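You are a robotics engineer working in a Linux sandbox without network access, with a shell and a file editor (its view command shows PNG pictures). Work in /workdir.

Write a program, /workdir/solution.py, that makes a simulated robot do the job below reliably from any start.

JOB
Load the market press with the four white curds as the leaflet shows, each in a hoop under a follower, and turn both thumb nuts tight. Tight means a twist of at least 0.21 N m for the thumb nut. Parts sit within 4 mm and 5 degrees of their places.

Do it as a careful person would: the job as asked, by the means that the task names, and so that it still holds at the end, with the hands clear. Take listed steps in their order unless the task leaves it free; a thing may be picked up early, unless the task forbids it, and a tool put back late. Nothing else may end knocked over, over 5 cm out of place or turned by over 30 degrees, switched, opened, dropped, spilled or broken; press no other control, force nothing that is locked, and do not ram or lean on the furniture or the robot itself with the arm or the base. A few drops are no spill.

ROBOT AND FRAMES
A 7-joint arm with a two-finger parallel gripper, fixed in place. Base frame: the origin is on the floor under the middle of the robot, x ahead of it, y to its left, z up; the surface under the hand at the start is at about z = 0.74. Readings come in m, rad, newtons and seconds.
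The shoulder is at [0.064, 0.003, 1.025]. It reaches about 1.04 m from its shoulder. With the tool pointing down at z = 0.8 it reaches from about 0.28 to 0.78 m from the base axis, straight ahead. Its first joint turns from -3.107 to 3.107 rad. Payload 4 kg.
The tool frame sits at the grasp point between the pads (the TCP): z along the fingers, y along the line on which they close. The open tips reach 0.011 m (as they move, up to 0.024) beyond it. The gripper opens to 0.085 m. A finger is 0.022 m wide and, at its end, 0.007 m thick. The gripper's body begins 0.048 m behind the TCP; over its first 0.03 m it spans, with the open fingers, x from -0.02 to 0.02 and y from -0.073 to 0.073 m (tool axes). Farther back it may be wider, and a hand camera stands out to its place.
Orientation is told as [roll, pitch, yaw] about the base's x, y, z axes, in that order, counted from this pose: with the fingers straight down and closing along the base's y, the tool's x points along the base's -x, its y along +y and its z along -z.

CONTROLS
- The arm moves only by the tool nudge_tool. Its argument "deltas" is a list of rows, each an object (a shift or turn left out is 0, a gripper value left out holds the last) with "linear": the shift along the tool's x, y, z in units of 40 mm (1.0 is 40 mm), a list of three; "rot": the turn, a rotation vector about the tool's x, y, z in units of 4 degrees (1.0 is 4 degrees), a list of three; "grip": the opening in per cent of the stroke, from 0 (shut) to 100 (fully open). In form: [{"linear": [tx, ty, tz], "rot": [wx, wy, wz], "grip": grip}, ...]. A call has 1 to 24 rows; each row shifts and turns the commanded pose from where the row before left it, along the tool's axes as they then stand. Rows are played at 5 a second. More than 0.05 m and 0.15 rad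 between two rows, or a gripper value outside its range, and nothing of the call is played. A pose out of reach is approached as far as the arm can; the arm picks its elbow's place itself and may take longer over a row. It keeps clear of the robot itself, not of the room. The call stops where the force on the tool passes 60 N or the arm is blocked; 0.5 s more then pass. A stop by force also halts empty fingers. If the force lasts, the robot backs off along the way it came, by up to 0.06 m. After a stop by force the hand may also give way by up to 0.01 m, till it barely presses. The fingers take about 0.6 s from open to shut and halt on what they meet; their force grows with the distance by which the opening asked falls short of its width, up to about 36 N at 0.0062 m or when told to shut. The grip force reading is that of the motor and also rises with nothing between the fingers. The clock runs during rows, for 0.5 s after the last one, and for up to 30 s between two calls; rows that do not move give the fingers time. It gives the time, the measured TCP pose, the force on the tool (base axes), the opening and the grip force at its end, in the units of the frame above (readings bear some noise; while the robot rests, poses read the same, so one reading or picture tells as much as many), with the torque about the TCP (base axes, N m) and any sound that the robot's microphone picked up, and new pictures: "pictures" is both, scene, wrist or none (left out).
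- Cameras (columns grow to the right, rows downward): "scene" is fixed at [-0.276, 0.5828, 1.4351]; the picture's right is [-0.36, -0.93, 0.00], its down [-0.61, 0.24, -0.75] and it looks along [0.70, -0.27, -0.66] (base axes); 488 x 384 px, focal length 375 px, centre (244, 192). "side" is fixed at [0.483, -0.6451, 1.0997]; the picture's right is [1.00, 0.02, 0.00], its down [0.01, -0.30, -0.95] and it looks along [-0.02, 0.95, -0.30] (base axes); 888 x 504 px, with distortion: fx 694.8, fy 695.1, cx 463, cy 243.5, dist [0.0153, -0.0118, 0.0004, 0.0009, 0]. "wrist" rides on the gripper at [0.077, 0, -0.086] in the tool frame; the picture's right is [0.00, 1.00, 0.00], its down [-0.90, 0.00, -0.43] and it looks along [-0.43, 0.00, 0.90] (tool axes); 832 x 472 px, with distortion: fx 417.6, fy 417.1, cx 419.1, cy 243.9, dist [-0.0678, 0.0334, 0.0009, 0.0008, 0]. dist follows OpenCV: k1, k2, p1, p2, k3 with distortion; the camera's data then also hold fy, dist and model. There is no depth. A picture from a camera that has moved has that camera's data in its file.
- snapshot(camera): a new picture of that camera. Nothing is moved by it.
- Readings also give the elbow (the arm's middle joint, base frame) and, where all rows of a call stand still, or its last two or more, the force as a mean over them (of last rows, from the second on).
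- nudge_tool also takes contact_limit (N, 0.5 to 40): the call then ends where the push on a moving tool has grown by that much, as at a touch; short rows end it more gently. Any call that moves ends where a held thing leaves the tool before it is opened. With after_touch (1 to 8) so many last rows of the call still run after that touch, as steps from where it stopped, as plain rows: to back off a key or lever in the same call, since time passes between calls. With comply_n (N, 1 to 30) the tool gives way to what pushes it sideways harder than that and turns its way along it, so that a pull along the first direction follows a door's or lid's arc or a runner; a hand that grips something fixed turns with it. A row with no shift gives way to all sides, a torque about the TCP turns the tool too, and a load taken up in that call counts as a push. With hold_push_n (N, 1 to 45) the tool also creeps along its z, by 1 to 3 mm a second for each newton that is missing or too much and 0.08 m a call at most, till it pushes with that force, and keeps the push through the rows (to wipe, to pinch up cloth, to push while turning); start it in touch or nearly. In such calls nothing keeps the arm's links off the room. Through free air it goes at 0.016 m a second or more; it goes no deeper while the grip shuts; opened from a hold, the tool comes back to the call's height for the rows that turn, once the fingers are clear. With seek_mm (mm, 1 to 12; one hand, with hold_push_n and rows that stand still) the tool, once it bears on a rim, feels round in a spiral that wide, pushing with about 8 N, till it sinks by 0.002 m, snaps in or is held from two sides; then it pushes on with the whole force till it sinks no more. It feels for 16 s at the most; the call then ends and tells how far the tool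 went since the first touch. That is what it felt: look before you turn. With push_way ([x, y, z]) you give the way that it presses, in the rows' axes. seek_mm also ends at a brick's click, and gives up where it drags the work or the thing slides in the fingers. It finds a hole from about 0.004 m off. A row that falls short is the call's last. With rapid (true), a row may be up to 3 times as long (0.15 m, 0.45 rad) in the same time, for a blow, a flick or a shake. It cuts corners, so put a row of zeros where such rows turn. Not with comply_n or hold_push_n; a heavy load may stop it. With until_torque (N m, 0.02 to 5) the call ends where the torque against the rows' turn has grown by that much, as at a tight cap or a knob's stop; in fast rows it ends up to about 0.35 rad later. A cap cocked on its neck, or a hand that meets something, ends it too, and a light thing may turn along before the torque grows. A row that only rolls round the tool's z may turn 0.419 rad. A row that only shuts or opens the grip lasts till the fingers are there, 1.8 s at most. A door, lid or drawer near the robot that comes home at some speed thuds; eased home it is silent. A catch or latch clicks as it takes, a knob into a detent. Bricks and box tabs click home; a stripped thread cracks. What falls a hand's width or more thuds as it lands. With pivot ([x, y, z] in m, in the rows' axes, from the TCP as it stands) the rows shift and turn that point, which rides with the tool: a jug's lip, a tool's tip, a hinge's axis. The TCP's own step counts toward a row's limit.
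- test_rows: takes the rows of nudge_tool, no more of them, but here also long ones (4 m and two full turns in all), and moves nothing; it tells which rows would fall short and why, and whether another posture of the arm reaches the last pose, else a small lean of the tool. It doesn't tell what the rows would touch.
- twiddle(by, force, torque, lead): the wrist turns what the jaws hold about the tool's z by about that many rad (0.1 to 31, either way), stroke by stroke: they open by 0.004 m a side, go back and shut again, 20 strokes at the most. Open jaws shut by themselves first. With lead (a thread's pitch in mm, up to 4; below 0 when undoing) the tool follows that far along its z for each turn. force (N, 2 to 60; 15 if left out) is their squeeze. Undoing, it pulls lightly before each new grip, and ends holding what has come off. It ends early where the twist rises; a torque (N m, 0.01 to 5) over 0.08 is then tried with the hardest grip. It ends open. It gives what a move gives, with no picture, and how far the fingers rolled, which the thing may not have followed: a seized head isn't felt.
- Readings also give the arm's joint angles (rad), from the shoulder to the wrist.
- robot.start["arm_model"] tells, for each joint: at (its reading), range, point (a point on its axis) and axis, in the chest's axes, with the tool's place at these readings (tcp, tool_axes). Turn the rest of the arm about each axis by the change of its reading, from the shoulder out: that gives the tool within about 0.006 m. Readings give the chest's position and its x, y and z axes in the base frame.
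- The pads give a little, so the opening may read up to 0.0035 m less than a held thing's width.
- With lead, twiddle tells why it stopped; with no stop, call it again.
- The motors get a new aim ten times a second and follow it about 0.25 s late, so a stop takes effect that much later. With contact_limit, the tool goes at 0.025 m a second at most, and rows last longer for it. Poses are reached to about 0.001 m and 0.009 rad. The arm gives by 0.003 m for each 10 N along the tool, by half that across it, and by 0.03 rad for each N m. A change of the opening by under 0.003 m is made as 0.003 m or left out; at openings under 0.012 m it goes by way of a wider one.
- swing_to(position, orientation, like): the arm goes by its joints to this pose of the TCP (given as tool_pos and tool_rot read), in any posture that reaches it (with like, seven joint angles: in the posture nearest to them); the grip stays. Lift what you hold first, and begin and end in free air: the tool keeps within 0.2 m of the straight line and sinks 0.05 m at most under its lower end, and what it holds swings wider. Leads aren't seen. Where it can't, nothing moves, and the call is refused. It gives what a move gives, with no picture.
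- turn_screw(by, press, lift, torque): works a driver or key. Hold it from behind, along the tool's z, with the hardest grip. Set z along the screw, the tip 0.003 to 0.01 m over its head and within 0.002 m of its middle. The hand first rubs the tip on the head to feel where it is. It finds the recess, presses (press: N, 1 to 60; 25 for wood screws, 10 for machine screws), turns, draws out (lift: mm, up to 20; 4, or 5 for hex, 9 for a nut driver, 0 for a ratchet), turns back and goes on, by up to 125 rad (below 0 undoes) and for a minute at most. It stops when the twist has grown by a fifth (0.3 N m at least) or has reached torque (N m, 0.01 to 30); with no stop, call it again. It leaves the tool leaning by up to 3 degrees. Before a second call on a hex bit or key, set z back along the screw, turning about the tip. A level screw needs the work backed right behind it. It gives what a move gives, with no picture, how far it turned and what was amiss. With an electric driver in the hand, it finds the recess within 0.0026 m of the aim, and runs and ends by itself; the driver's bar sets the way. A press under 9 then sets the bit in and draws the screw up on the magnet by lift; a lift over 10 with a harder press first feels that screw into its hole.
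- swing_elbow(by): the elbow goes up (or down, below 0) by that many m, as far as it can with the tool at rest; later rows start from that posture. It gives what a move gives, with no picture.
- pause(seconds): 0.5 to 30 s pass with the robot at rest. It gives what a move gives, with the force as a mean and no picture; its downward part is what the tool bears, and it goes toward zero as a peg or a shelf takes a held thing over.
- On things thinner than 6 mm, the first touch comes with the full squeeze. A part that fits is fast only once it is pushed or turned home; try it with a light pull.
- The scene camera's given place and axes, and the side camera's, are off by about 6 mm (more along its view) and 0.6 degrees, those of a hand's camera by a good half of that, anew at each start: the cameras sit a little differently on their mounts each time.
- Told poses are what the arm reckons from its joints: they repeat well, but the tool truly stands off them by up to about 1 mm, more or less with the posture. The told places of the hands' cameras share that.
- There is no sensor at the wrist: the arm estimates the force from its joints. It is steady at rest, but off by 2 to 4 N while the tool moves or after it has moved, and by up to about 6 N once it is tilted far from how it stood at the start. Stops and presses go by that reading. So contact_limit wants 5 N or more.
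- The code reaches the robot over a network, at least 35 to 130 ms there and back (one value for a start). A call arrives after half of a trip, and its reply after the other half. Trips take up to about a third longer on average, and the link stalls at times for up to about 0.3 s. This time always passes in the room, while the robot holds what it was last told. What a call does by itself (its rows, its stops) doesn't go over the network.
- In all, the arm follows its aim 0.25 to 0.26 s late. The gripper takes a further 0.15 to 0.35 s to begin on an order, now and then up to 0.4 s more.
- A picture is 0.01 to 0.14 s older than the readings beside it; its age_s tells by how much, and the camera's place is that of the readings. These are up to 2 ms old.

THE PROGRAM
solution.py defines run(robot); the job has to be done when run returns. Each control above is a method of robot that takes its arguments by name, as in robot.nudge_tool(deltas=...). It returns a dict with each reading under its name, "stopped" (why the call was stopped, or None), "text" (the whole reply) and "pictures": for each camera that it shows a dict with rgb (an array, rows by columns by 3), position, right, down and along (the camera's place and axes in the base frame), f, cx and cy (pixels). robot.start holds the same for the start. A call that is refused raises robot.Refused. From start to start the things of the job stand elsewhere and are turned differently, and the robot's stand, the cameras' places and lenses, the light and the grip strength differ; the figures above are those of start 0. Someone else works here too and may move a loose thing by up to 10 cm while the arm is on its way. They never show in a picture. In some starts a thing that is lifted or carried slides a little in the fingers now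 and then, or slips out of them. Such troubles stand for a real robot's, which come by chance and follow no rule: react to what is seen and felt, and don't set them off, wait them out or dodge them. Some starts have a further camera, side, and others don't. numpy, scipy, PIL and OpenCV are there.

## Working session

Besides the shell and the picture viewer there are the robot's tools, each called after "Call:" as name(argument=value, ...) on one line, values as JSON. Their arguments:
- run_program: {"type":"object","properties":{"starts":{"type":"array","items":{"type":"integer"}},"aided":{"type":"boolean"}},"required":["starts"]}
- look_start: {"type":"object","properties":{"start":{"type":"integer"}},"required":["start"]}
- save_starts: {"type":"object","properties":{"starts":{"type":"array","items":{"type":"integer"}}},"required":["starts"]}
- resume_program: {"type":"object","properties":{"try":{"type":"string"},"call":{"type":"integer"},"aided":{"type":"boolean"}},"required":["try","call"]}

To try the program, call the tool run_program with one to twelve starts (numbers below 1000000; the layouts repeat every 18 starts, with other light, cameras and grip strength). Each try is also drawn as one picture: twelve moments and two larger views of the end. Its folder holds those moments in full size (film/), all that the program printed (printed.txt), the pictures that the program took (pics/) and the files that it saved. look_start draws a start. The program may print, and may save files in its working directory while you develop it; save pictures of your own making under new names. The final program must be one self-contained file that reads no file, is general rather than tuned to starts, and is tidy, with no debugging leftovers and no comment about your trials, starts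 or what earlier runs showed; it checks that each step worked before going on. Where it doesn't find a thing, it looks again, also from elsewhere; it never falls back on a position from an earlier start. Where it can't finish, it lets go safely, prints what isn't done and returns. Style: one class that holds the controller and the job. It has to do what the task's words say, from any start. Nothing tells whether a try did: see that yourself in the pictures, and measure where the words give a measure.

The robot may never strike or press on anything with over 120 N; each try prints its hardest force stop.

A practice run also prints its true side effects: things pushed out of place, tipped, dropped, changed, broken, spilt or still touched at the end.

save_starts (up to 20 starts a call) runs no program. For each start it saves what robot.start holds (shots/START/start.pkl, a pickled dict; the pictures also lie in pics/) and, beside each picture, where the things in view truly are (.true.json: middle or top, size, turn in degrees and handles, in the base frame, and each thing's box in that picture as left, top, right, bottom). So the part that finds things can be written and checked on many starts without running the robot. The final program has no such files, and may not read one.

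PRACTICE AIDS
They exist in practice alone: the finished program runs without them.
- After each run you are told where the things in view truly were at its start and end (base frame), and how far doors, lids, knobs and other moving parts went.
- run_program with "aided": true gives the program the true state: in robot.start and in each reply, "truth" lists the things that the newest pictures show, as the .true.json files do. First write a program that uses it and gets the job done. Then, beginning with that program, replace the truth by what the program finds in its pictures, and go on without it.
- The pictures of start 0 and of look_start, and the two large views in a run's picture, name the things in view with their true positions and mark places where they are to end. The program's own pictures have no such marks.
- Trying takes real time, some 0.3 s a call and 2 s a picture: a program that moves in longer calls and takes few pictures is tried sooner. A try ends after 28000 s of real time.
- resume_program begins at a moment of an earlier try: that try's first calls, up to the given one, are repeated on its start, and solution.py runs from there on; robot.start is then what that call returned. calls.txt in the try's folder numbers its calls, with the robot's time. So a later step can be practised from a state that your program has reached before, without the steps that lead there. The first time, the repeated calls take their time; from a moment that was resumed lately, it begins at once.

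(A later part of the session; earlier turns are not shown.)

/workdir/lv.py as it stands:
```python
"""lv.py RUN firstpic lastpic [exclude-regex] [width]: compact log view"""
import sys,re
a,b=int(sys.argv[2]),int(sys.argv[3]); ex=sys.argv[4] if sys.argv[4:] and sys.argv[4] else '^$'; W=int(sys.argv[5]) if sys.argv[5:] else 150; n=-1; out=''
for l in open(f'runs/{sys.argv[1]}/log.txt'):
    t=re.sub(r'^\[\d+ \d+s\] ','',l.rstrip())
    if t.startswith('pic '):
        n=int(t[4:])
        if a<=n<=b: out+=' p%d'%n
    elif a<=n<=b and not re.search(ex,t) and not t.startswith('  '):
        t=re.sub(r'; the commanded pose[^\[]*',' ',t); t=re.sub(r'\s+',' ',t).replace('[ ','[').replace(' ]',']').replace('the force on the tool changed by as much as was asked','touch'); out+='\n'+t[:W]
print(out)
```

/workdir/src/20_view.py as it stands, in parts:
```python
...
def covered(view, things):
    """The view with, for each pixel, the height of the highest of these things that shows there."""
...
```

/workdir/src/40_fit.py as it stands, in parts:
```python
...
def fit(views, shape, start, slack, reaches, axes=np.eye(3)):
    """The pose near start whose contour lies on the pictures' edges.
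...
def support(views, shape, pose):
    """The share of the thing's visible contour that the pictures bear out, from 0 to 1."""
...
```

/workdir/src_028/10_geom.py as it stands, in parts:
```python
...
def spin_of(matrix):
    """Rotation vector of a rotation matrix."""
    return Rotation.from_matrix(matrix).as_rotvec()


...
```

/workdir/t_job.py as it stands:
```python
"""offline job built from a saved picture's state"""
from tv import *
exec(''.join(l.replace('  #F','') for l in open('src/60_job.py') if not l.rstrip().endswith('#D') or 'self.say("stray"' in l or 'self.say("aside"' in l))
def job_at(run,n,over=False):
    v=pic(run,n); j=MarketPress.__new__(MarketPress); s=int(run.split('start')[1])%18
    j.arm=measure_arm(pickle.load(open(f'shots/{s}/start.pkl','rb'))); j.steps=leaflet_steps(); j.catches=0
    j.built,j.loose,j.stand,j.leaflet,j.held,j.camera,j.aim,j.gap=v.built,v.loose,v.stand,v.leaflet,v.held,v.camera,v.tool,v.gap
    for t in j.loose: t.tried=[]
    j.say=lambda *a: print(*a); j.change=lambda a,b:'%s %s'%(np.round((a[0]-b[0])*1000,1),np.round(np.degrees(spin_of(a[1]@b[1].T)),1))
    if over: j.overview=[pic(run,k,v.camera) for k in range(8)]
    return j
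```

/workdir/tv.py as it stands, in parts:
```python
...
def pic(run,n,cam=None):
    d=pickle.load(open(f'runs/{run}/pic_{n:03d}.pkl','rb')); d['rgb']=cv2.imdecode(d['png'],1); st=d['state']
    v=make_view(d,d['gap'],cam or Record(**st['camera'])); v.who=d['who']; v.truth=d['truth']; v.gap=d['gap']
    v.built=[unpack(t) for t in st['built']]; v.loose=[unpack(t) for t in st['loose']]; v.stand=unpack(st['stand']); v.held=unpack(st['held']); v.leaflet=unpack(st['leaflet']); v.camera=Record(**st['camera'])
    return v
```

```bash
cd /workdir; python3 lv.py 030_start95 34 110 'grip 0|settled|^close|^stand' 175 | head -130
```

```text
 p34
placed [-0.3 0.2 -0.2] [-0.1 -0.5 0.2] 0.75
==== step 2 real 369 p35 p36
seen hoop [144 712 777] t0 0.97; hoop [49 656 774] t18 0.96; hoop [280 659 773] t15 0.95
grasp hoop 0.71 0.0316 0.08000000000000002 [1.451 0.716 0.798 -1.971 0.129 -0.054] [-0.002 0. 0.021] [0. -0.14 0.] p37 p38
between [-1. 0.1 -0.4] [-0.2 -0.7 0.] 0.76 p39
shut [-0.8 0.3 0.9] [0.1 0.8 -0.2] 0.86 p40
in hand [0. -0. 0.1] [0. 0. 0.] 0.83 [0.464 0.336 22.02] 0.056 14.1
release 0.21 0.0175 0.0007 [0.92 0.546 0.812 2.183 -0.124 -0.09] p41 p42
in hand [-0. 0.1 -0.] [-0.1 -0.2 0.] 0.79 [0.462 0.437 22.012] 0.056 14.2
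guide [0.4 0.3 0.] [0. -0. -0.1] 0.83
error [-111.5 40.6 -201.8] [-9.7 -4.4 124.9] p43
in hand [0. 0.1 0.] [-0. 0.3 0.] 0.74 [0.467 0.574 22.048] 0.056 13.7
guide [-0. 0.1 -0.] [-0. 0. 0.] 0.8
error [0.6 -0.9 -12.3] [-0.2 -0.4 -0.2] p44
in hand [-0. -0.1 -0.] [-0.1 0. 0.] 0.83 [0.463 0.508 22.036] 0.056 14.2
guide [0.3 0.1 -0.] [0. -0. 0.1] 0.82
error [0.1 0.3 0.2] [-0.3 -0.4 0.3]
lowered True [-0.6 0.8 0.1] [-0.3 0.1 0.1] [0.9, -0.8, 1.0] p45
in hand [0. -0.1 0.1] [0.2 0. -0.] 0.81 [0.476 0.368 22.125] 0.056 13.7
miss [0.257 -0.183 0.351] p46 p47
placed [0.3 -0.2 -0.6] [0.1 0.3 0.2] 0.75
==== step 3 real 479 p48 p49
seen curd [559 235 769] t0 0.99; plank [621 121 757] t0 0.99; curd [631 291 769] t0 0.99; curd [534 130 769] t0 0.84
grasp curd 0.4 0.0369 0.07 [0.439 0.553 0.79 -0.077 0.011 0.139] [-0.002 0. 0.021] [0. -0.14 0.] p50 p51
between [-0.2 -0. 0.1] [0.1 0. -0.] 0.87 p52
shut [-0.2 0.3 0.1] [0.1 0. 0.1] 0.97 p53
in hand [-0. 0. -0.1] [-0. -0.1 0.] 0.94 [0.726 0.346 20.883] 0.0437 0.6
release 0.1 0.0175 0.0355 [0.928 0.466 0.844 -0.787 0.098 0.099] p54 p55
in hand [0. -0. -0.] [0.1 -0.1 -0.] 0.91 [0.727 0.312 20.877] 0.0437 0.6
guide [0.9 -0. -0.] [0. -0. -0.] 0.71
error [71.4 -95.1 -162.3] [-4.3 7. -45.2] p56
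in hand [0. -0. 0.1] [0. 0.2 -0.] 0.94 [0.75 0.307 21.015] 0.0437 0.4
guide [-0.2 0. 0.] [0. -0. -0.] 0.65
error [-0.1 1.3 -12.6] [0. 0.1 0.1] p57
in hand [0. -0. -0.] [0.1 0. 0.] 0.96 [0.751 0.305 20.998] 0.0437 1.3
guide [-0.5 0. 0.1] [0. -0. 0.] 0.68
error [-0.5 -0.5 -0.] [-0.1 0.1 0.1]
lowered True [-0.4 0.3 -0.4] [-0. -0. 0.2] [0.1, -1.4, 0.0] p58
in hand [-0. -0.1 -0.] [0. -0.1 -0.] 0.68 [0.749 0.253 20.978] 0.0437 0.4
miss [0.431 0.018 0.061] p59 p60
placed [0.4 -0.3 0.5] [-0.4 0.7 0.] 0.79
==== step 4 real 585 p61 p62
seen curd [631 291 769] t0 1.02
grasp curd 0.38 0.0272 0.07 [0.471 0.639 0.79 -0.085 -0.012 -0.139] [0.002 0. 0.021] [0. 0.14 0.] p63 p64
between [0.1 -0.1 0.1] [-0. 0. 0.] 0.81 p65
shut [0.6 0.4 0.1] [0.4 0.4 -0.] 0.88 p66
in hand [-0.3 0. 2.3] [0.1 0.1 -0.] 0.84 [-0.732 0.369 23.277] 0.0441 0.4
release 0.05 0.0181 0.0333 [0.914 0.546 0.844 0.621 0.069 -0.111] p67 p68
in hand [-0. 0.1 -3.] [-0. 0.1 -0.] 0.27 [-0.739 0.446 20.32] 0.0437 0.0
MISHAP the curd slipped out of the fingers p69 p70
placed [-0.2 0.3 0.4] [0.6 -0.6 0.] 0.39
stray [-0.6 0.5 42.2] [-9.3 -6. -1.1] 0.41 p71 p72 p73 p74
seen thumb nut [46 544 760] t0 1.01; thumb nut [0 572 760] t0 1.00; bar [55 457 760] t0 0.93; curd [131 316 763] t90 0.91; hoop [49 656 774] t20 0.90; curd [405 105 766] t25 0 p75 p76
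seen curd [534 130 769] t0 0.94
grasp curd 0.38 0.05 0.07 [0.267 0.49 0.79 -0.07 -0.01 -0.139] [0.002 0. 0.021] [0. 0.14 0.] p77 p78
between [0.2 -0.2 0.1] [-0.1 0.2 -0.] 0.81 p79
shut [-0.2 0.2 0.] [-0.2 0. 0.] 0.8 p80
in hand [0. 0.2 -0.] [0. 0.3 0.] 0.87 [-1.151 0.419 20.864] 0.0441 0.0
release 0.1 0.0171 0.0355 [0.914 0.547 0.844 0.623 0.08 -0.107] p81 p82
in hand [-0. -0.1 11.5] [0.1 0.3 -0.] 0.84 [-1.197 0.368 32.393] 0.0441 1.0
guide [-0.8 -0.8 0.] [0. -0. 0.] 0.71
error [65.8 -100.1 -151.3] [6.9 -2.4 35.7] p83
in hand [0.8 -0.2 -5.9] [-0.1 0. -0.] 0.19 [-0.437 0.186 26.456] 0.0437 0.0
MISHAP the curd slipped out of the fingers p84 p85
placed [1.5 -0.4 0.4] [-0.8 -0.1 -0.] 0.35
stray [3.3 2.1 10.8] [-4.8 5.7 -0.8] 0.28 p86 p87 p88 p89
seen thumb nut [-1 571 760] t0 0.96; thumb nut [46 545 760] t0 0.92; hoop [279 659 774] t14 0.92; hoop [49 657 774] t19 0.91; curd [404 105 765] t20 0.90; follower [116 491 76 p90 p91
seen curd [405 105 766] t25 0.85
grasp curd 0.81 0.05 0.07 [0.304 0.356 0.786 -0.256 -0.141 -0.105] [-0.004 0. 0.02] [0. -0.279 0.] p92 p93
between [-0.1 -0.2 -0.1] [0. -0.1 -0.] 0.89 p94
shut [-0.4 0.3 0.5] [-0.1 -0.5 -0.2] 0.95 p95
in hand [0. 0. -0.1] [-0. -0.1 -0.] 0.95 [1.5 0.333 21.03] 0.043 1.2
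release 0.16 0.0216 0.0364 [0.922 0.545 0.845 2.006 -0.243 -0.112] p96 p97
in hand [0. -0. -0.1] [0. -0.1 -0.1] 0.93 [1.501 0.305 20.98] 0.043 1.2
guide [0.6 0.7 -0.] [0. 0. 0.] 0.2 p98 p99
MISHAP the hoop in the press is not where it was p100
in hand [-0. 0. 0.] [-0.1 0. 0.1] 0.79 [1.501 0.336 21.014] 0.043 0.9
release 0.16 0.0216 0.0363 [0.922 0.545 0.845 2.007 -0.243 -0.111] p101 p102
in hand [0. -0. -0.] [0. -0.1 -0.1] 0.88 [1.502 0.303 20.969] 0.043 1.2
guide [0.4 0.7 0.] [-0. 0. 0.] 0.19 p103 p104
MISHAP the hoop in the press is not where it was p105
in hand [-0. 0. 0.] [-0.1 0. 0.1] 0.82 [1.501 0.336 21.003] 0.043 1.1
release 0.16 0.0215 0.0362 [0.922 0.545 0.845 2.007 -0.243 -0.11] p106 p107
in hand [0. -0. -0.1] [0.1 -0. -0.1] 0.89 [1.502 0.309 20.949] 0.043 0.8
guide [0.5 1.5 -0.] [0. 0. 0.] 0.2 p108 p109
MISHAP the hoop in the press is not where it was p110
in hand [-0. 0. 0.] [-0.1 0. 0.1] 0.78 [1.502 0.328 20.976] 0.043 0.9
release 0.16 0.0215 0.0365 [0.922 0.545 0.845 2.008 -0.243 -0.111]
```

```bash
cd /workdir; cat > tc.py <<'E'
import glob,re,sys,numpy as np
for f in sorted(sum((glob.glob(f'runs/{r}_start*/log.txt') for r in sys.argv[1:]),[])):
    out=[]; cur=None
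    for l in open(f):
        t=l.split(']',1)[-1].strip(); w=t.split()
        if not w: continue
        if w[0]=='grasp':
            if cur and cur['set']: out.append(cur)
            cur=dict(set=[],z=[],end='') if w[1]=='curd' else None
        if cur is None: continue
        if w[0]=='settled' and not cur['z']: cur['set'].append('%.1f/%.1f'%(float(w[1])*1e3,float(w[2])))
        if t.startswith('in hand'):
            v=[float(x) for x in re.findall(r'-?\d+\.?\d*(?:e-?\d+)?',t)]
            if v[6]>0.5: cur['z'].append(v[2])
        if w[0]=='MISHAP' and 'slipped' in t: cur['end']+='O' if 'out' in t else 'i'
    if cur and cur['set']: out.append(cur)
    print(f.split('/')[1][:3],f.split('start')[1].split('/')[0],' | '.join('%s %s%s'%(','.join(c['set']),'s%.0f'%sum(c['z']) if abs(sum(c['z']))>0.8 else '',c['end']) for c in out))
E
python3 tc.py 026 027 028 030
```

```text
026 33 43.7/0.9  | 44.0/0.8  | 43.7/0.7  | 44.0/0.7 
026 35 43.2/1.3 s-1 | 43.5/0.9 s6 | 43.2/1.0 s6i | 43.5/1.1 i
026 54 
026 56 44.2/1.0 s1 | 42.2/1.4  | 44.2/0.9 s4 | 43.2/1.2 
026 57 43.2/1.1 s5i | 43.5/0.8 s2 | 43.5/0.8 s-1 | 44.0/0.9 
026 59 43.6/0.8  | 43.6/0.8  | 43.6/0.8  | 44.0/1.0 
026 62 43.2/1.1 s-1 | 43.5/1.1 s-1 | 44.0/1.0 s6 | 43.2/1.0 
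026 63 43.6/0.8  | 43.6/0.9  | 43.2/1.3  | 43.6/1.2 
026 66 43.6/0.9  | 43.9/0.9  | 43.9/0.8 s2 | 43.2/0.9 s5i
026 68 43.3/1.0 s-1 | 43.3/1.2  | 43.3/1.0 s-2 | 43.7/0.8 
026 69 43.5/1.0  | 44.1/0.9  | 43.5/0.9,43.2/0.1 O | 43.5/0.9,43.2/0.1 iO | 43.5/1.0 
026 71 44.1/0.9 s-1 | 44.1/0.7  | 43.2/0.9 s-1 | 43.5/1.0 
027 35 43.2/1.3  | 43.2/0.7  | 43.5/1.2  | 43.2/1.2 
027 38 43.6/0.9  | 43.9/0.8 s-1 | 43.2/1.0  | 43.2/1.1 
027 54 43.7/0.9 s3 | 44.1/0.8  | 44.1/0.7  | 43.7/0.8 
027 59 43.6/1.0  | 44.0/1.0  | 43.6/0.9 s9i | 44.0/0.7 
027 62 43.2/1.0  | 43.5/0.9  | 43.2/0.9  | 43.5/0.7 i
027 72 
027 73 43.7/1.2  | 44.1/1.0  | 44.1/0.5  | 43.7/1.1  | 44.1/0.8 
027 74 43.2/0.9 s-2 | 43.2/1.0 s-1 | 43.2/0.9  | 43.7/1.1 s-1
027 75 43.9/1.0  | 43.2/1.1  | 43.2/1.1  | 43.2/1.2  | 43.2/1.0 
027 76 43.7/1.0  | 43.7/0.8  | 43.3/1.0  | 43.7/1.1 
027 77 43.0/1.0  | 43.7/0.8  | 43.7/0.8  | 44.1/0.6 O | 44.1/0.8 
027 78 43.1/1.0  | 43.6/0.9  | 43.6/1.1 s5 | 43.6/1.0 
028 59 43.6/1.0  | 44.0/0.6  | 43.1/1.1  | 43.6/1.0 s2
028 62 43.2/0.6  | 43.5/1.1 s-1 | 43.2/1.0  | 43.5/0.4,39.9/2.4 s-1
028 72 
028 73 43.7/0.7  | 44.1/0.9  | 43.3/1.1  | 43.7/1.0 
028 74 43.2/0.9  | 43.2/1.0  | 43.2/0.9  | 43.7/1.1 
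028 75 43.9/0.7  | 43.2/1.1 s-1 | 43.7/1.0  | 43.7/0.8 
028 78 43.1/1.1 s-1 | 43.6/0.9 s-2 | 43.6/1.1 s6 | 43.6/0.7 s-2
028 79 43.1/1.1  | 43.6/0.8  | 43.1/0.8  | 43.6/0.9 
028 82 43.5/0.7  | 43.5/1.0  | 43.5/1.2  | 43.5/0.8 
028 83 43.0/1.0 iO | 43.0/0.7 s8 | 43.7/0.9  | 43.7/0.8 s1 | 44.1/0.6,43.7/0.1 iO | 44.1/1.0 
028 85 43.1/1.0  | 43.7/0.7  | 43.7/0.8  | 44.0/0.7 s3
028 88 43.6/1.1 s2 | 44.0/0.8 s-2 | 43.6/1.0  | 44.0/0.5 
030 100 43.5/0.9  | 43.5/0.6  | 43.2/0.8  | 43.5/0.9 
030 101 43.2/1.1  | 43.5/0.8 s-1 | 44.0/0.7 s11 | 43.5/0.9 s-1
030 90 44.0/0.6  | 43.6/0.6  | 44.0/0.8  | 43.6/0.9 
030 91 43.2/1.0  | 43.5/0.8  | 42.5/1.6  | 43.5/1.2 
030 92 43.2/0.9  | 43.2/1.0  | 43.2/0.9  | 43.7/0.7 
030 93 43.5/0.8  | 44.0/0.6 s3 | 43.5/0.9  | 44.0/0.9 s4
030 94 43.6/1.0  | 43.6/0.9  | 42.2/1.5  | 43.6/0.8 s9i
030 95 43.7/0.7  | 44.1/0.9 s2O | 44.1/0.8 s12O | 43.0/1.1 
030 96 42.4/1.5  | 43.7/1.2 iO | 43.7/1.1  | 42.4/1.6  | 43.7/1.0 s-1
030 97 42.8/1.5  | 43.7/0.9  | 43.2/1.0  | 43.7/1.0,43.2/0.0 iO | 43.7/0.8 s4i
030 98 43.6/1.0  | 43.6/0.7  | 43.6/0.6  | 44.0/1.1 i
030 99 43.7/0.8  | 43.7/0.8  | 43.2/1.1  | 43.7/0.8 
```

```bash
cd /workdir; cat > tg.py <<'E'
import glob,re,sys,numpy as np
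for f in sorted(sum((glob.glob(f'runs/{r}_start*/log.txt') for r in sys.argv[1:]),[])):
    g=np.array([[float(x) for x in l.split()[3:6]] for l in open(f) if '] grip ' in l]); S=g[:,2].max()
    n=g[(g[:,0]<0.028)&(g[:,1]<0.031)&(g[:,2]<0.85*S)&(g[:,2]>2)]
    if len(n)<5: continue
    d=(n[:,1]-n[:,0])*1e3; A=np.c_[d,np.ones(len(d))]; c=np.linalg.lstsq(A,n[:,2],rcond=None)[0]; r=n[:,2]/d
    print(f.split('/')[1],'S%.0f n%d'%(S,len(n)),'fit %.2f d %+.1f sd %.1f'%(*c,np.std(A@c-n[:,2])),'ratio med %.2f sd %.2f  S/ratio %.1f'%(np.median(r),r.std(),S/np.median(r)), ' '.join('%.1f:%.0f'%p for p in sorted(set(zip(d.round(1),n[:,2].round())))[::2]))
E
python3 tg.py 028 030 | cut -c1-220; python3 lv.py 030_start97 0 400 '^(?!placed|==== step|stand|MISHAP|nut|miss)' 90 | sed -E 's/( p[0-9]+)+//' | tr '\n' '~' | sed 's/~==== step/\n/g; s/real [0-9]*//g' | sed -E 's/~stand \[[^]]*\] \[[^]]*\] [0-9.]+//g' | cut -c1-330
```

```text
028_start59 S32 n26 fit 3.31 d +1.6 sd 1.2 ratio med 3.67 sd 0.43  S/ratio 8.8 2.1:10 2.4:10 2.6:8 2.8:10 4.2:15 4.3:16 4.4:19 4.7:18 4.9:19 5.3:18 5.5:19 5.8:19 6.4:24
028_start62 S42 n29 fit 5.32 d -0.9 sd 2.0 ratio med 5.17 sd 0.86  S/ratio 8.1 1.8:8 2.0:7 2.0:12 2.2:12 2.2:14 2.4:11 2.5:14 3.2:15 3.6:21 3.9:20 4.6:24 5.2:28
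028_start73 S35 n29 fit 3.62 d -0.5 sd 2.0 ratio med 3.49 sd 0.41  S/ratio 10.1 2.6:8 3.1:9 3.4:10 3.6:12 3.8:12 3.9:14 4.2:14 5.0:20 5.1:17 5.3:18 5.7:20 6.9:27 9.6:29
028_start74 S43 n28 fit 4.43 d +1.1 sd 2.7 ratio med 4.80 sd 0.86  S/ratio 9.0 1.7:7 1.9:6 2.3:13 3.0:17 3.7:17 3.7:21 4.2:20 4.4:24 5.2:24 5.2:26 9.6:36
028_start75 S42 n24 fit 4.51 d -2.3 sd 1.1 ratio med 3.90 sd 0.30  S/ratio 10.8 2.3:8 2.7:10 3.0:10 3.0:12 3.5:14 4.0:17 4.3:16 4.7:20 5.2:21 6.2:25 7.2:33
028_start78 S38 n32 fit 4.48 d -0.4 sd 1.6 ratio med 4.29 sd 0.57  S/ratio 8.9 1.5:10 2.2:8 2.3:10 2.4:9 2.7:10 2.8:11 2.9:15 3.3:14 3.4:14 4.2:19 4.7:18 4.9:21 5.1:22 5.8:22 6.3:29
028_start79 S42 n34 fit 4.21 d -0.1 sd 1.4 ratio med 4.23 sd 0.40  S/ratio 10.0 2.3:7 2.4:11 2.8:10 2.8:12 2.9:14 3.0:13 3.3:12 3.7:15 3.8:15 3.8:17 5.5:25 5.6:25 5.8:24 5.9:25
028_start82 S43 n24 fit 5.33 d -1.7 sd 2.3 ratio med 4.84 sd 1.00  S/ratio 8.9 1.5:11 1.8:6 2.2:7 2.3:12 2.6:10 2.8:12 3.2:17 3.6:21 6.3:33
028_start83 S36 n29 fit 4.97 d -1.8 sd 1.3 ratio med 4.46 sd 0.62  S/ratio 8.2 1.8:6 2.2:10 2.3:10 2.7:11 3.3:17 3.9:17 4.3:21 5.7:28 6.1:27
028_start85 S29 n29 fit 2.93 d -1.5 sd 0.8 ratio med 2.67 sd 0.15  S/ratio 11.0 3.7:10 4.4:11 4.6:11 4.9:14 5.2:13 5.7:14 7.6:22 7.8:22 8.2:22 8.8:23
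028_start88 S37 n30 fit 3.62 d -0.0 sd 1.3 ratio med 3.59 sd 0.31  S/ratio 10.4 2.8:10 3.0:10 3.2:11 3.3:12 3.5:12 3.6:12 3.6:14 4.3:18 5.0:18 5.7:22 5.9:22 6.5:22
030_start100 S23 n25 fit 2.28 d -1.1 sd 0.5 ratio med 2.05 sd 0.10  S/ratio 11.3 3.6:8 4.4:9 5.1:10 6.4:13 6.9:13 6.9:15 8.4:19
030_start101 S27 n18 fit 2.75 d +3.5 sd 0.6 ratio med 3.67 sd 0.21  S/ratio 7.4 2.7:12 3.6:13 3.9:15 4.8:16
030_start90 S20 n19 fit 1.46 d +3.3 sd 0.4 ratio med 2.18 sd 0.13  S/ratio 9.4 4.5:9 4.9:12 9.0:16
030_start91 S44 n25 fit 6.15 d -3.2 sd 2.0 ratio med 4.89 sd 0.73  S/ratio 9.0 2.0:7 2.7:12 3.3:17 3.7:20 4.7:26 5.4:26 5.7:34
030_start92 S33 n30 fit 4.06 d -1.5 sd 1.5 ratio med 3.71 sd 0.40  S/ratio 8.9 2.8:9 3.0:10 3.6:13 3.8:16 4.5:19 5.0:19 6.0:19 6.8:25
030_start93 S22 n26 fit 1.23 d +6.1 sd 0.8 ratio med 2.33 sd 0.56  S/ratio 9.2 3.4:11 4.0:10 5.1:12 8.5:17 8.9:18
030_start94 S32 n18 fit 4.59 d +0.1 sd 1.6 ratio med 4.67 sd 0.44  S/ratio 6.9 2.4:11 2.8:13 3.1:12 3.1:16 4.4:19 4.7:18 5.1:24
030_start96 S44 n27 fit 4.28 d +2.9 sd 1.2 ratio med 5.29 sd 0.47  S/ratio 8.3 2.0:11 2.0:13 2.4:13 3.3:20 3.7:21 5.8:26 5.8:30
030_start97 S27 n20 fit 2.68 d +3.3 sd 1.0 ratio med 3.66 sd 0.40  S/ratio 7.5 2.7:10 2.7:12 3.2:12 3.4:12 3.9:12 4.4:16 5.1:16
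030_start98 S37 n25 fit 5.18 d -3.3 sd 1.4 ratio med 4.12 sd 0.53  S/ratio 9.0 2.3:11 2.8:10 3.9:18 4.3:22 4.8:22
030_start99 S33 n29 fit 2.92 d +0.6 sd 1.2 ratio med 2.98 sd 0.28  S/ratio 11.0 2.3:9 3.0:9 3.5:10 3.9:12 4.4:13 4.6:13 5.2:19 6.6:19 6.8:19

 0 ~miss [0.687 -1.384 -0.443]~placed [-0.1 0. -0.6] [0. 0.1 -0.] 0.91
 1 ~miss [-0.428 0.46 0.307]~placed [-0.8 0.6 -0.6] [0.3 -0.1 -0.] 0.74
 2 ~MISHAP the hoop is not where it was~miss [0.217 -0.415 -0.547]~placed [0.8 -1. -0.3] [-0. 0.3 0.] 0.68
 3 ~miss [-0.249 -0.059 -0.559]~placed [-0.3 1.4 0.2] [-0.9 0.5 -0.] 0.81
 4 ~miss [0.523 0.278 -0.127]~placed [0.5 0.1 0.7] [0.3 0.6 -0.] 0.99
 5 ~miss [1.057 0.728 -0.696]~placed [1.2 0.3 -0.1] [0.7 -0.3 0.2] 0.75
 6 ~miss [0.459 0.052 0.74]~placed [0.5 0.5 -0.4] [-0. -0.4 0.1] 0.71
 7 ~miss [-0.705 -0.518 -1.03]~placed [-0.6 -0.2 -0.8] [0.2 0.4 0.2] 0.95
 8 ~miss [0.678 -0.445 -0.207]~placed [0.2 -0.3 -0.2] [-0. -0.6 -0.] 0.85
 9 ~miss [-0.45 0.277 -0.033]~placed [-0.5 0.2 -0.5] [0.1 -0. 0.] 0.87
 10 ~miss [-0.201 0.166 -0.103]~placed [-0.1 0.3 1.4] [-0.4 0.2 -0.] 0.9
 11 ~MISHAP the curd slipped in the fingers~MISHAP the curd slipped out of the fingers~placed [0.4 1. 0.1] [-0. -0.2 0.] 0.34~MISHAP the curd slipped in the fingers~miss [0.477 -0.026 -0.372]~placed [0.1 -0. 0.8] [-0.2 0.3 0.] 0.88
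 12 ~miss [0.651 -0.539 -0.59]~placed [0.6 -0.7 -1.] [-0.5 0.1 0.] 0.7
 13 ~miss [0.601 -0.141 0.432]~placed [0.5 -0.1 -0.7] [-0.4 0.5 0.2] 0.73
 14 ~miss [-0.722 0.429 0.444]~placed [0.2 -0.1 -0.6] [-0.4 -0.2 0.] 0.96
 15 ~miss [-0.304 -0.509 -0.824]~placed [-0.6 -0.6 -0.6] [0.1 0.8 0.] 0.94
 16 ~miss [-0.129 0.069 -0.092]~placed [-0.2 -0.2 -1.9] [0.7 -0.1 0.] 0.94
 17 ~nut [472.655 338.024 962.375] [1. -0.3 0.1] [-0. -0. -0.] 0.76 [0.562, 0.602, -0.229, 1.25~nut [472.681 338.177 959.208] [0. 0.2 -3.2] [0. -0. 0.] 0.69 [0.431, 0.628, -0.464, 1.258,~nut [472.595 338.339 956.67] [-0.1 0.2 -2.5] [0. -0. 0.] 0.65 [0.442, 0.632, -0.45, 1.255,~nut [277.012 322.949 963.063] [1.1 0.5 0.8] [-0. -0.
 17 ~
```

```bash
cd /workdir; cat > t_f.py <<'E'
from t_job import *
import re,sys
run=sys.argv[1]; L=open(f'runs/{run}/log.txt').read().splitlines(); n=0; ses=[]
for l in L:
    w=l.split(']',1)[-1].split()
    if w and w[0]=='pic': n=int(w[1])
    if w and w[0]=='nut' and w[1][0]=='[': ses.append((n,np.array([float(x) for x in re.findall(r'-?\d+\.?\d*',l.split('nut')[1])[:3]])/1000))
j=job_at(run,ses[0][0]); S=j.stand.pose; parts=j.built; cur={k:parts[k].pose for k in (8,9,12,13,14)}
nuts=[t.pose[0] for t in parts[-2:]]; first={}
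for n,p in ses:
    views=[pic(run,n-1),pic(run,n)]; side=int(np.linalg.norm(p-nuts[1])<np.linalg.norm(p-nuts[0])); out=[]
    for k in (8+side,12+side,14):
        t=parts[k]; vs=[covered(v,[o for o in parts[(14 if k>11 else 12):] if o is not t]) for v in views]
        pose=fit(vs,t.shape,cur[k],(0.003,0.003,0.002,0.03,0.03,0.02),(12,8,5,3,3)); s=support(vs,t.shape,pose); cur[k]=pose
        d=((pose[0]-p)@S[1]-(j.steps[k].place-j.steps[15+side].place))*1000; d[2]=(pose[0][2]-t.pose[0][2])*1000
        out.append('%s %5.1f %5.1f %5.1f t%4.1f (%.2f)'%(t.shape.name[:2],*d,np.degrees(spin_of(pose[1]@t.pose[1].T)@S[1][:,1]),s))
    print('p%d N%d z%.1f '%(n,side,p[2]*1000-950),' | '.join(out))
E
for s in 97 92 96; do (timeout 150 python3 t_f.py 030_start$s > /tmp/f$s.txt 2>&1 &) ; done; sleep 25; for s in 97 92 96; do echo $s; cat /tmp/f$s.txt; done
```

```text
97
p257 N1 z12.4  ho  -1.7   0.9   0.0 t 0.1 (0.63) | fo  -0.8  -1.7  -0.0 t 0.0 (0.34) | ba   0.1  -0.7  -1.2 t 0.3 (0.75)
p260 N1 z9.2  ho  -1.6   0.5   0.2 t-0.2 (0.72) | fo   0.1  -2.9   0.1 t-0.0 (0.43) | ba   0.1  -0.9  -1.3 t 0.4 (0.74)
p263 N1 z6.7  ho  -1.3   0.4   0.6 t-0.7 (0.66) | fo   0.3  -3.1   0.1 t-0.1 (0.42) | ba  -0.3  -1.0  -1.1 t 0.3 (0.75)
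p265 N0 z13.1  ho  -0.4   0.1  -0.2 t-0.1 (0.56) | fo  -0.5  -2.4   0.0 t-0.0 (0.25) | ba   0.2  -1.0   0.3 t 1.9 (0.82)
p269 N0 z10.2  ho  -0.7   0.3  -0.3 t-0.1 (0.52) | fo  -0.2  -2.2   0.0 t-0.0 (0.30) | ba   3.1   0.8  -0.0 t 1.4 (0.93)
p271 N0 z7.2  ho  -0.7   1.3  -0.4 t-0.1 (0.58) | fo   0.1  -1.9   0.0 t-0.0 (0.34) | ba   3.3   0.4  -1.6 t 0.4 (0.90)
p273 N0 z6.2  ho  -0.8   1.4  -0.4 t-0.2 (0.55) | fo   1.8  -0.7  -0.1 t-0.1 (0.34) | ba   3.2   0.7  -1.7 t-0.1 (0.90)
p282 N1 z5.6  ho  -2.7   1.0   0.7 t-1.3 (0.65) | fo  -0.8  -1.3  -0.0 t-0.0 (0.29) | ba  -0.0  -0.3  -1.7 t 0.1 (0.70)
92
p242 N1 z12.4  ho  -1.1  -0.3  -0.1 t-0.2 (0.59) | fo  -1.2   1.3   0.2 t 0.0 (0.43) | ba  -1.3   0.3  -1.4 t 0.1 (0.84)
p246 N1 z9.1  ho  -1.1  -0.5  -0.1 t-0.4 (0.55) | fo  -1.3   1.7   0.2 t 0.0 (0.41) | ba  -1.2   0.3  -1.4 t 0.1 (0.87)
p248 N1 z5.8  ho  -1.1  -0.5   0.0 t-0.3 (0.56) | fo  -1.1   1.6   0.1 t 0.0 (0.43) | ba  -1.4   0.3  -1.7 t 0.1 (0.88)
p251 N0 z11.9  ho  -0.3  -0.5   0.0 t-0.0 (0.63) | fo  -0.0   1.9   0.3 t-0.0 (0.33) | ba   0.6   1.2  -1.6 t-0.1 (0.85)
p254 N0 z8.7  ho  -0.5  -0.4   0.2 t 0.1 (0.68) | fo   0.4   3.3   0.6 t-0.0 (0.35) | ba   0.7   1.4  -1.8 t 0.0 (0.85)
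p258 N0 z5.4  ho  -0.4  -0.6   0.3 t-0.0 (0.68) | fo   0.9   3.6   0.7 t-0.0 (0.37) | ba   0.6   1.2  -1.8 t-0.2 (0.84)
p261 N0 z5.3  ho  -0.9  -0.5   0.2 t 0.0 (0.67) | fo   0.3   3.7   0.6 t-0.1 (0.40) | ba   0.7   1.1  -1.7 t-0.2 (0.83)
p272 N1 z5.6  ho  -0.8  -0.4   0.2 t-0.4 (0.58) | fo  -1.0   1.5   0.1 t 0.0 (0.47) | ba  -1.5   0.2  -1.8 t-0.3 (0.89)
p283 N0 z4.7  ho  -0.5  -1.0   0.2 t 0.1 (0.64) | fo   0.7   3.0   0.5 t-0.1 (0.37) | ba   0.5   0.1  -1.9 t-0.1 (0.85)
p294 N1 z5.0  ho  -1.0  -1.1   0.4 t-0.3 (0.53) | fo  -1.2   0.3   0.0 t 0.1 (0.46) | ba  -1.8  -0.8  -2.0 t-0.1 (0.85)
p305 N0 z4.3  ho  -0.3  -1.2  -0.1 t 0.2 (0.67) | fo   0.9   2.7   0.3 t-0.2 (0.32) | ba   0.1  -0.0  -2.0 t 0.2 (0.83)
p316 N1 z4.7  ho  -0.4  -2.4   0.2 t-0.2 (0.60) | fo  -1.0   0.2  -0.0 t 0.1 (0.44) | ba  -1.7  -1.0  -2.2 t 0.1 (0.87)
p327 N0 z4.3  ho  -0.2  -1.2  -0.1 t-0.1 (0.55) | fo   1.1   2.7   0.4 t-0.2 (0.36) | ba   0.5  -0.1  -2.5 t-0.0 (0.84)
p340 N1 z4.6  ho  -0.2  -2.2   0.2 t-0.1 (0.60) | fo  -0.7  -0.2  -0.0 t 0.1 (0.50) | ba  -1.6  -1.1  -2.3 t 0.0 (0.86)
p356 N0 z4.4  ho   0.6  -1.7  -0.1 t 0.1 (0.61) | fo   2.1   2.5   0.4 t-0.2 (0.38) | ba   0.6  -0.1  -2.2 t 0.0 (0.84)
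p369 N1 z4.5  ho  -0.1  -2.4  -0.0 t 0.1 (0.69) | fo  -0.2   0.0  -0.1 t 0.1 (0.47) | ba  -1.6  -0.9  -2.4 t 0.0 (0.85)
p379 N0 z4.7  ho   0.3  -1.6  -0.1 t 0.5 (0.66) | fo   2.8   3.1   0.3 t-0.3 (0.35) | ba   0.3   0.5  -2.1 t 0.2 (0.83)
p389 N1 z4.7  ho  -0.2  -2.1  -0.1 t 0.2 (0.66) | fo   0.6  -0.3   0.0 t 0.1 (0.47) | ba  -1.7  -1.4  -2.1 t 0.2 (0.83)
96
p265 N1 z12.8  ho  -0.0   1.6   0.1 t-0.2 (0.58) | fo  -2.0   2.1   1.6 t 0.1 (0.56) | ba  -2.0   1.2   0.4 t-0.3 (0.62)
p268 N1 z9.8  ho   0.2   1.4  -0.0 t-0.3 (0.54) | fo  -1.6   1.8   2.4 t 0.1 (0.63) | ba  -4.0   1.2   0.3 t-0.7 (0.59)
p270 N1 z6.8  ho   1.1   1.2  -0.1 t-0.3 (0.56) | fo  -0.9   1.5   2.5 t 0.1 (0.64) | ba  -4.1   1.0  -0.2 t-0.8 (0.60)
p272 N0 z12.3  ho   0.8   1.5   0.1 t 0.1 (0.55) | fo   1.2   0.8   0.3 t 0.1 (0.42) | ba  -3.4   0.4   0.5 t 0.2 (0.77)
p275 N0 z9.5  ho   0.7   1.9   0.2 t 0.1 (0.46) | fo   1.7   0.3   0.0 t 0.2 (0.37) | ba  -3.1   0.1   1.4 t 0.4 (0.66)
p277 N0 z6.0  ho   1.0   1.6   0.3 t 0.0 (0.45) | fo   2.4   0.2  -0.0 t 0.2 (0.36) | ba  -2.9  -0.4   1.3 t 0.3 (0.63)
p280 N0 z5.9  ho   0.8   1.7   0.5 t 0.1 (0.45) | fo   1.7   0.6  -0.2 t 0.2 (0.38) | ba  -3.1   0.1   1.2 t 0.1 (0.62)
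p291 N1 z4.9  ho   0.5   1.3  -0.2 t-0.4 (0.59) | fo  -0.2   1.8   3.0 t 0.2 (0.56) | ba  -3.3   1.1   0.2 t 0.2 (0.59)
p303 N0 z5.6  ho   1.4   2.1   0.7 t 0.3 (0.51) | fo   2.0   1.2  -0.5 t 0.3 (0.36) | ba  -2.4   1.1   0.8 t 0.3 (0.62)
p315 N1 z4.8  ho   0.7   1.9  -0.1 t-0.3 (0.62) | fo  -0.4   2.7   3.2 t 0.2 (0.50) | ba  -3.4   2.2  -0.3 t-0.4 (0.63)
p327 N0 z5.5  ho   1.6   2.4   0.7 t 0.3 (0.49) | fo   2.9   1.3  -0.7 t 0.3 (0.40) | ba  -2.4   1.4   0.8 t 0.2 (0.59)
p341 N1 z4.9  ho   2.1   2.5  -0.2 t-0.1 (0.57) | fo   0.4   3.1   2.8 t 0.2 (0.48) | ba  -2.7   2.5  -0.3 t-0.5 (0.61)
p354 N0 z4.9  ho   3.5   1.9   0.5 t 0.4 (0.55) | fo   4.9   1.5  -0.3 t 0.5 (0.49) | ba  -1.5   1.2   0.4 t 0.1 (0.71)
p364 N1 z5.1  ho   2.6   1.7  -0.1 t 0.0 (0.55) | fo   1.4   2.3   2.8 t 0.3 (0.54) | ba  -2.2   1.6  -0.6 t-0.4 (0.62)
```

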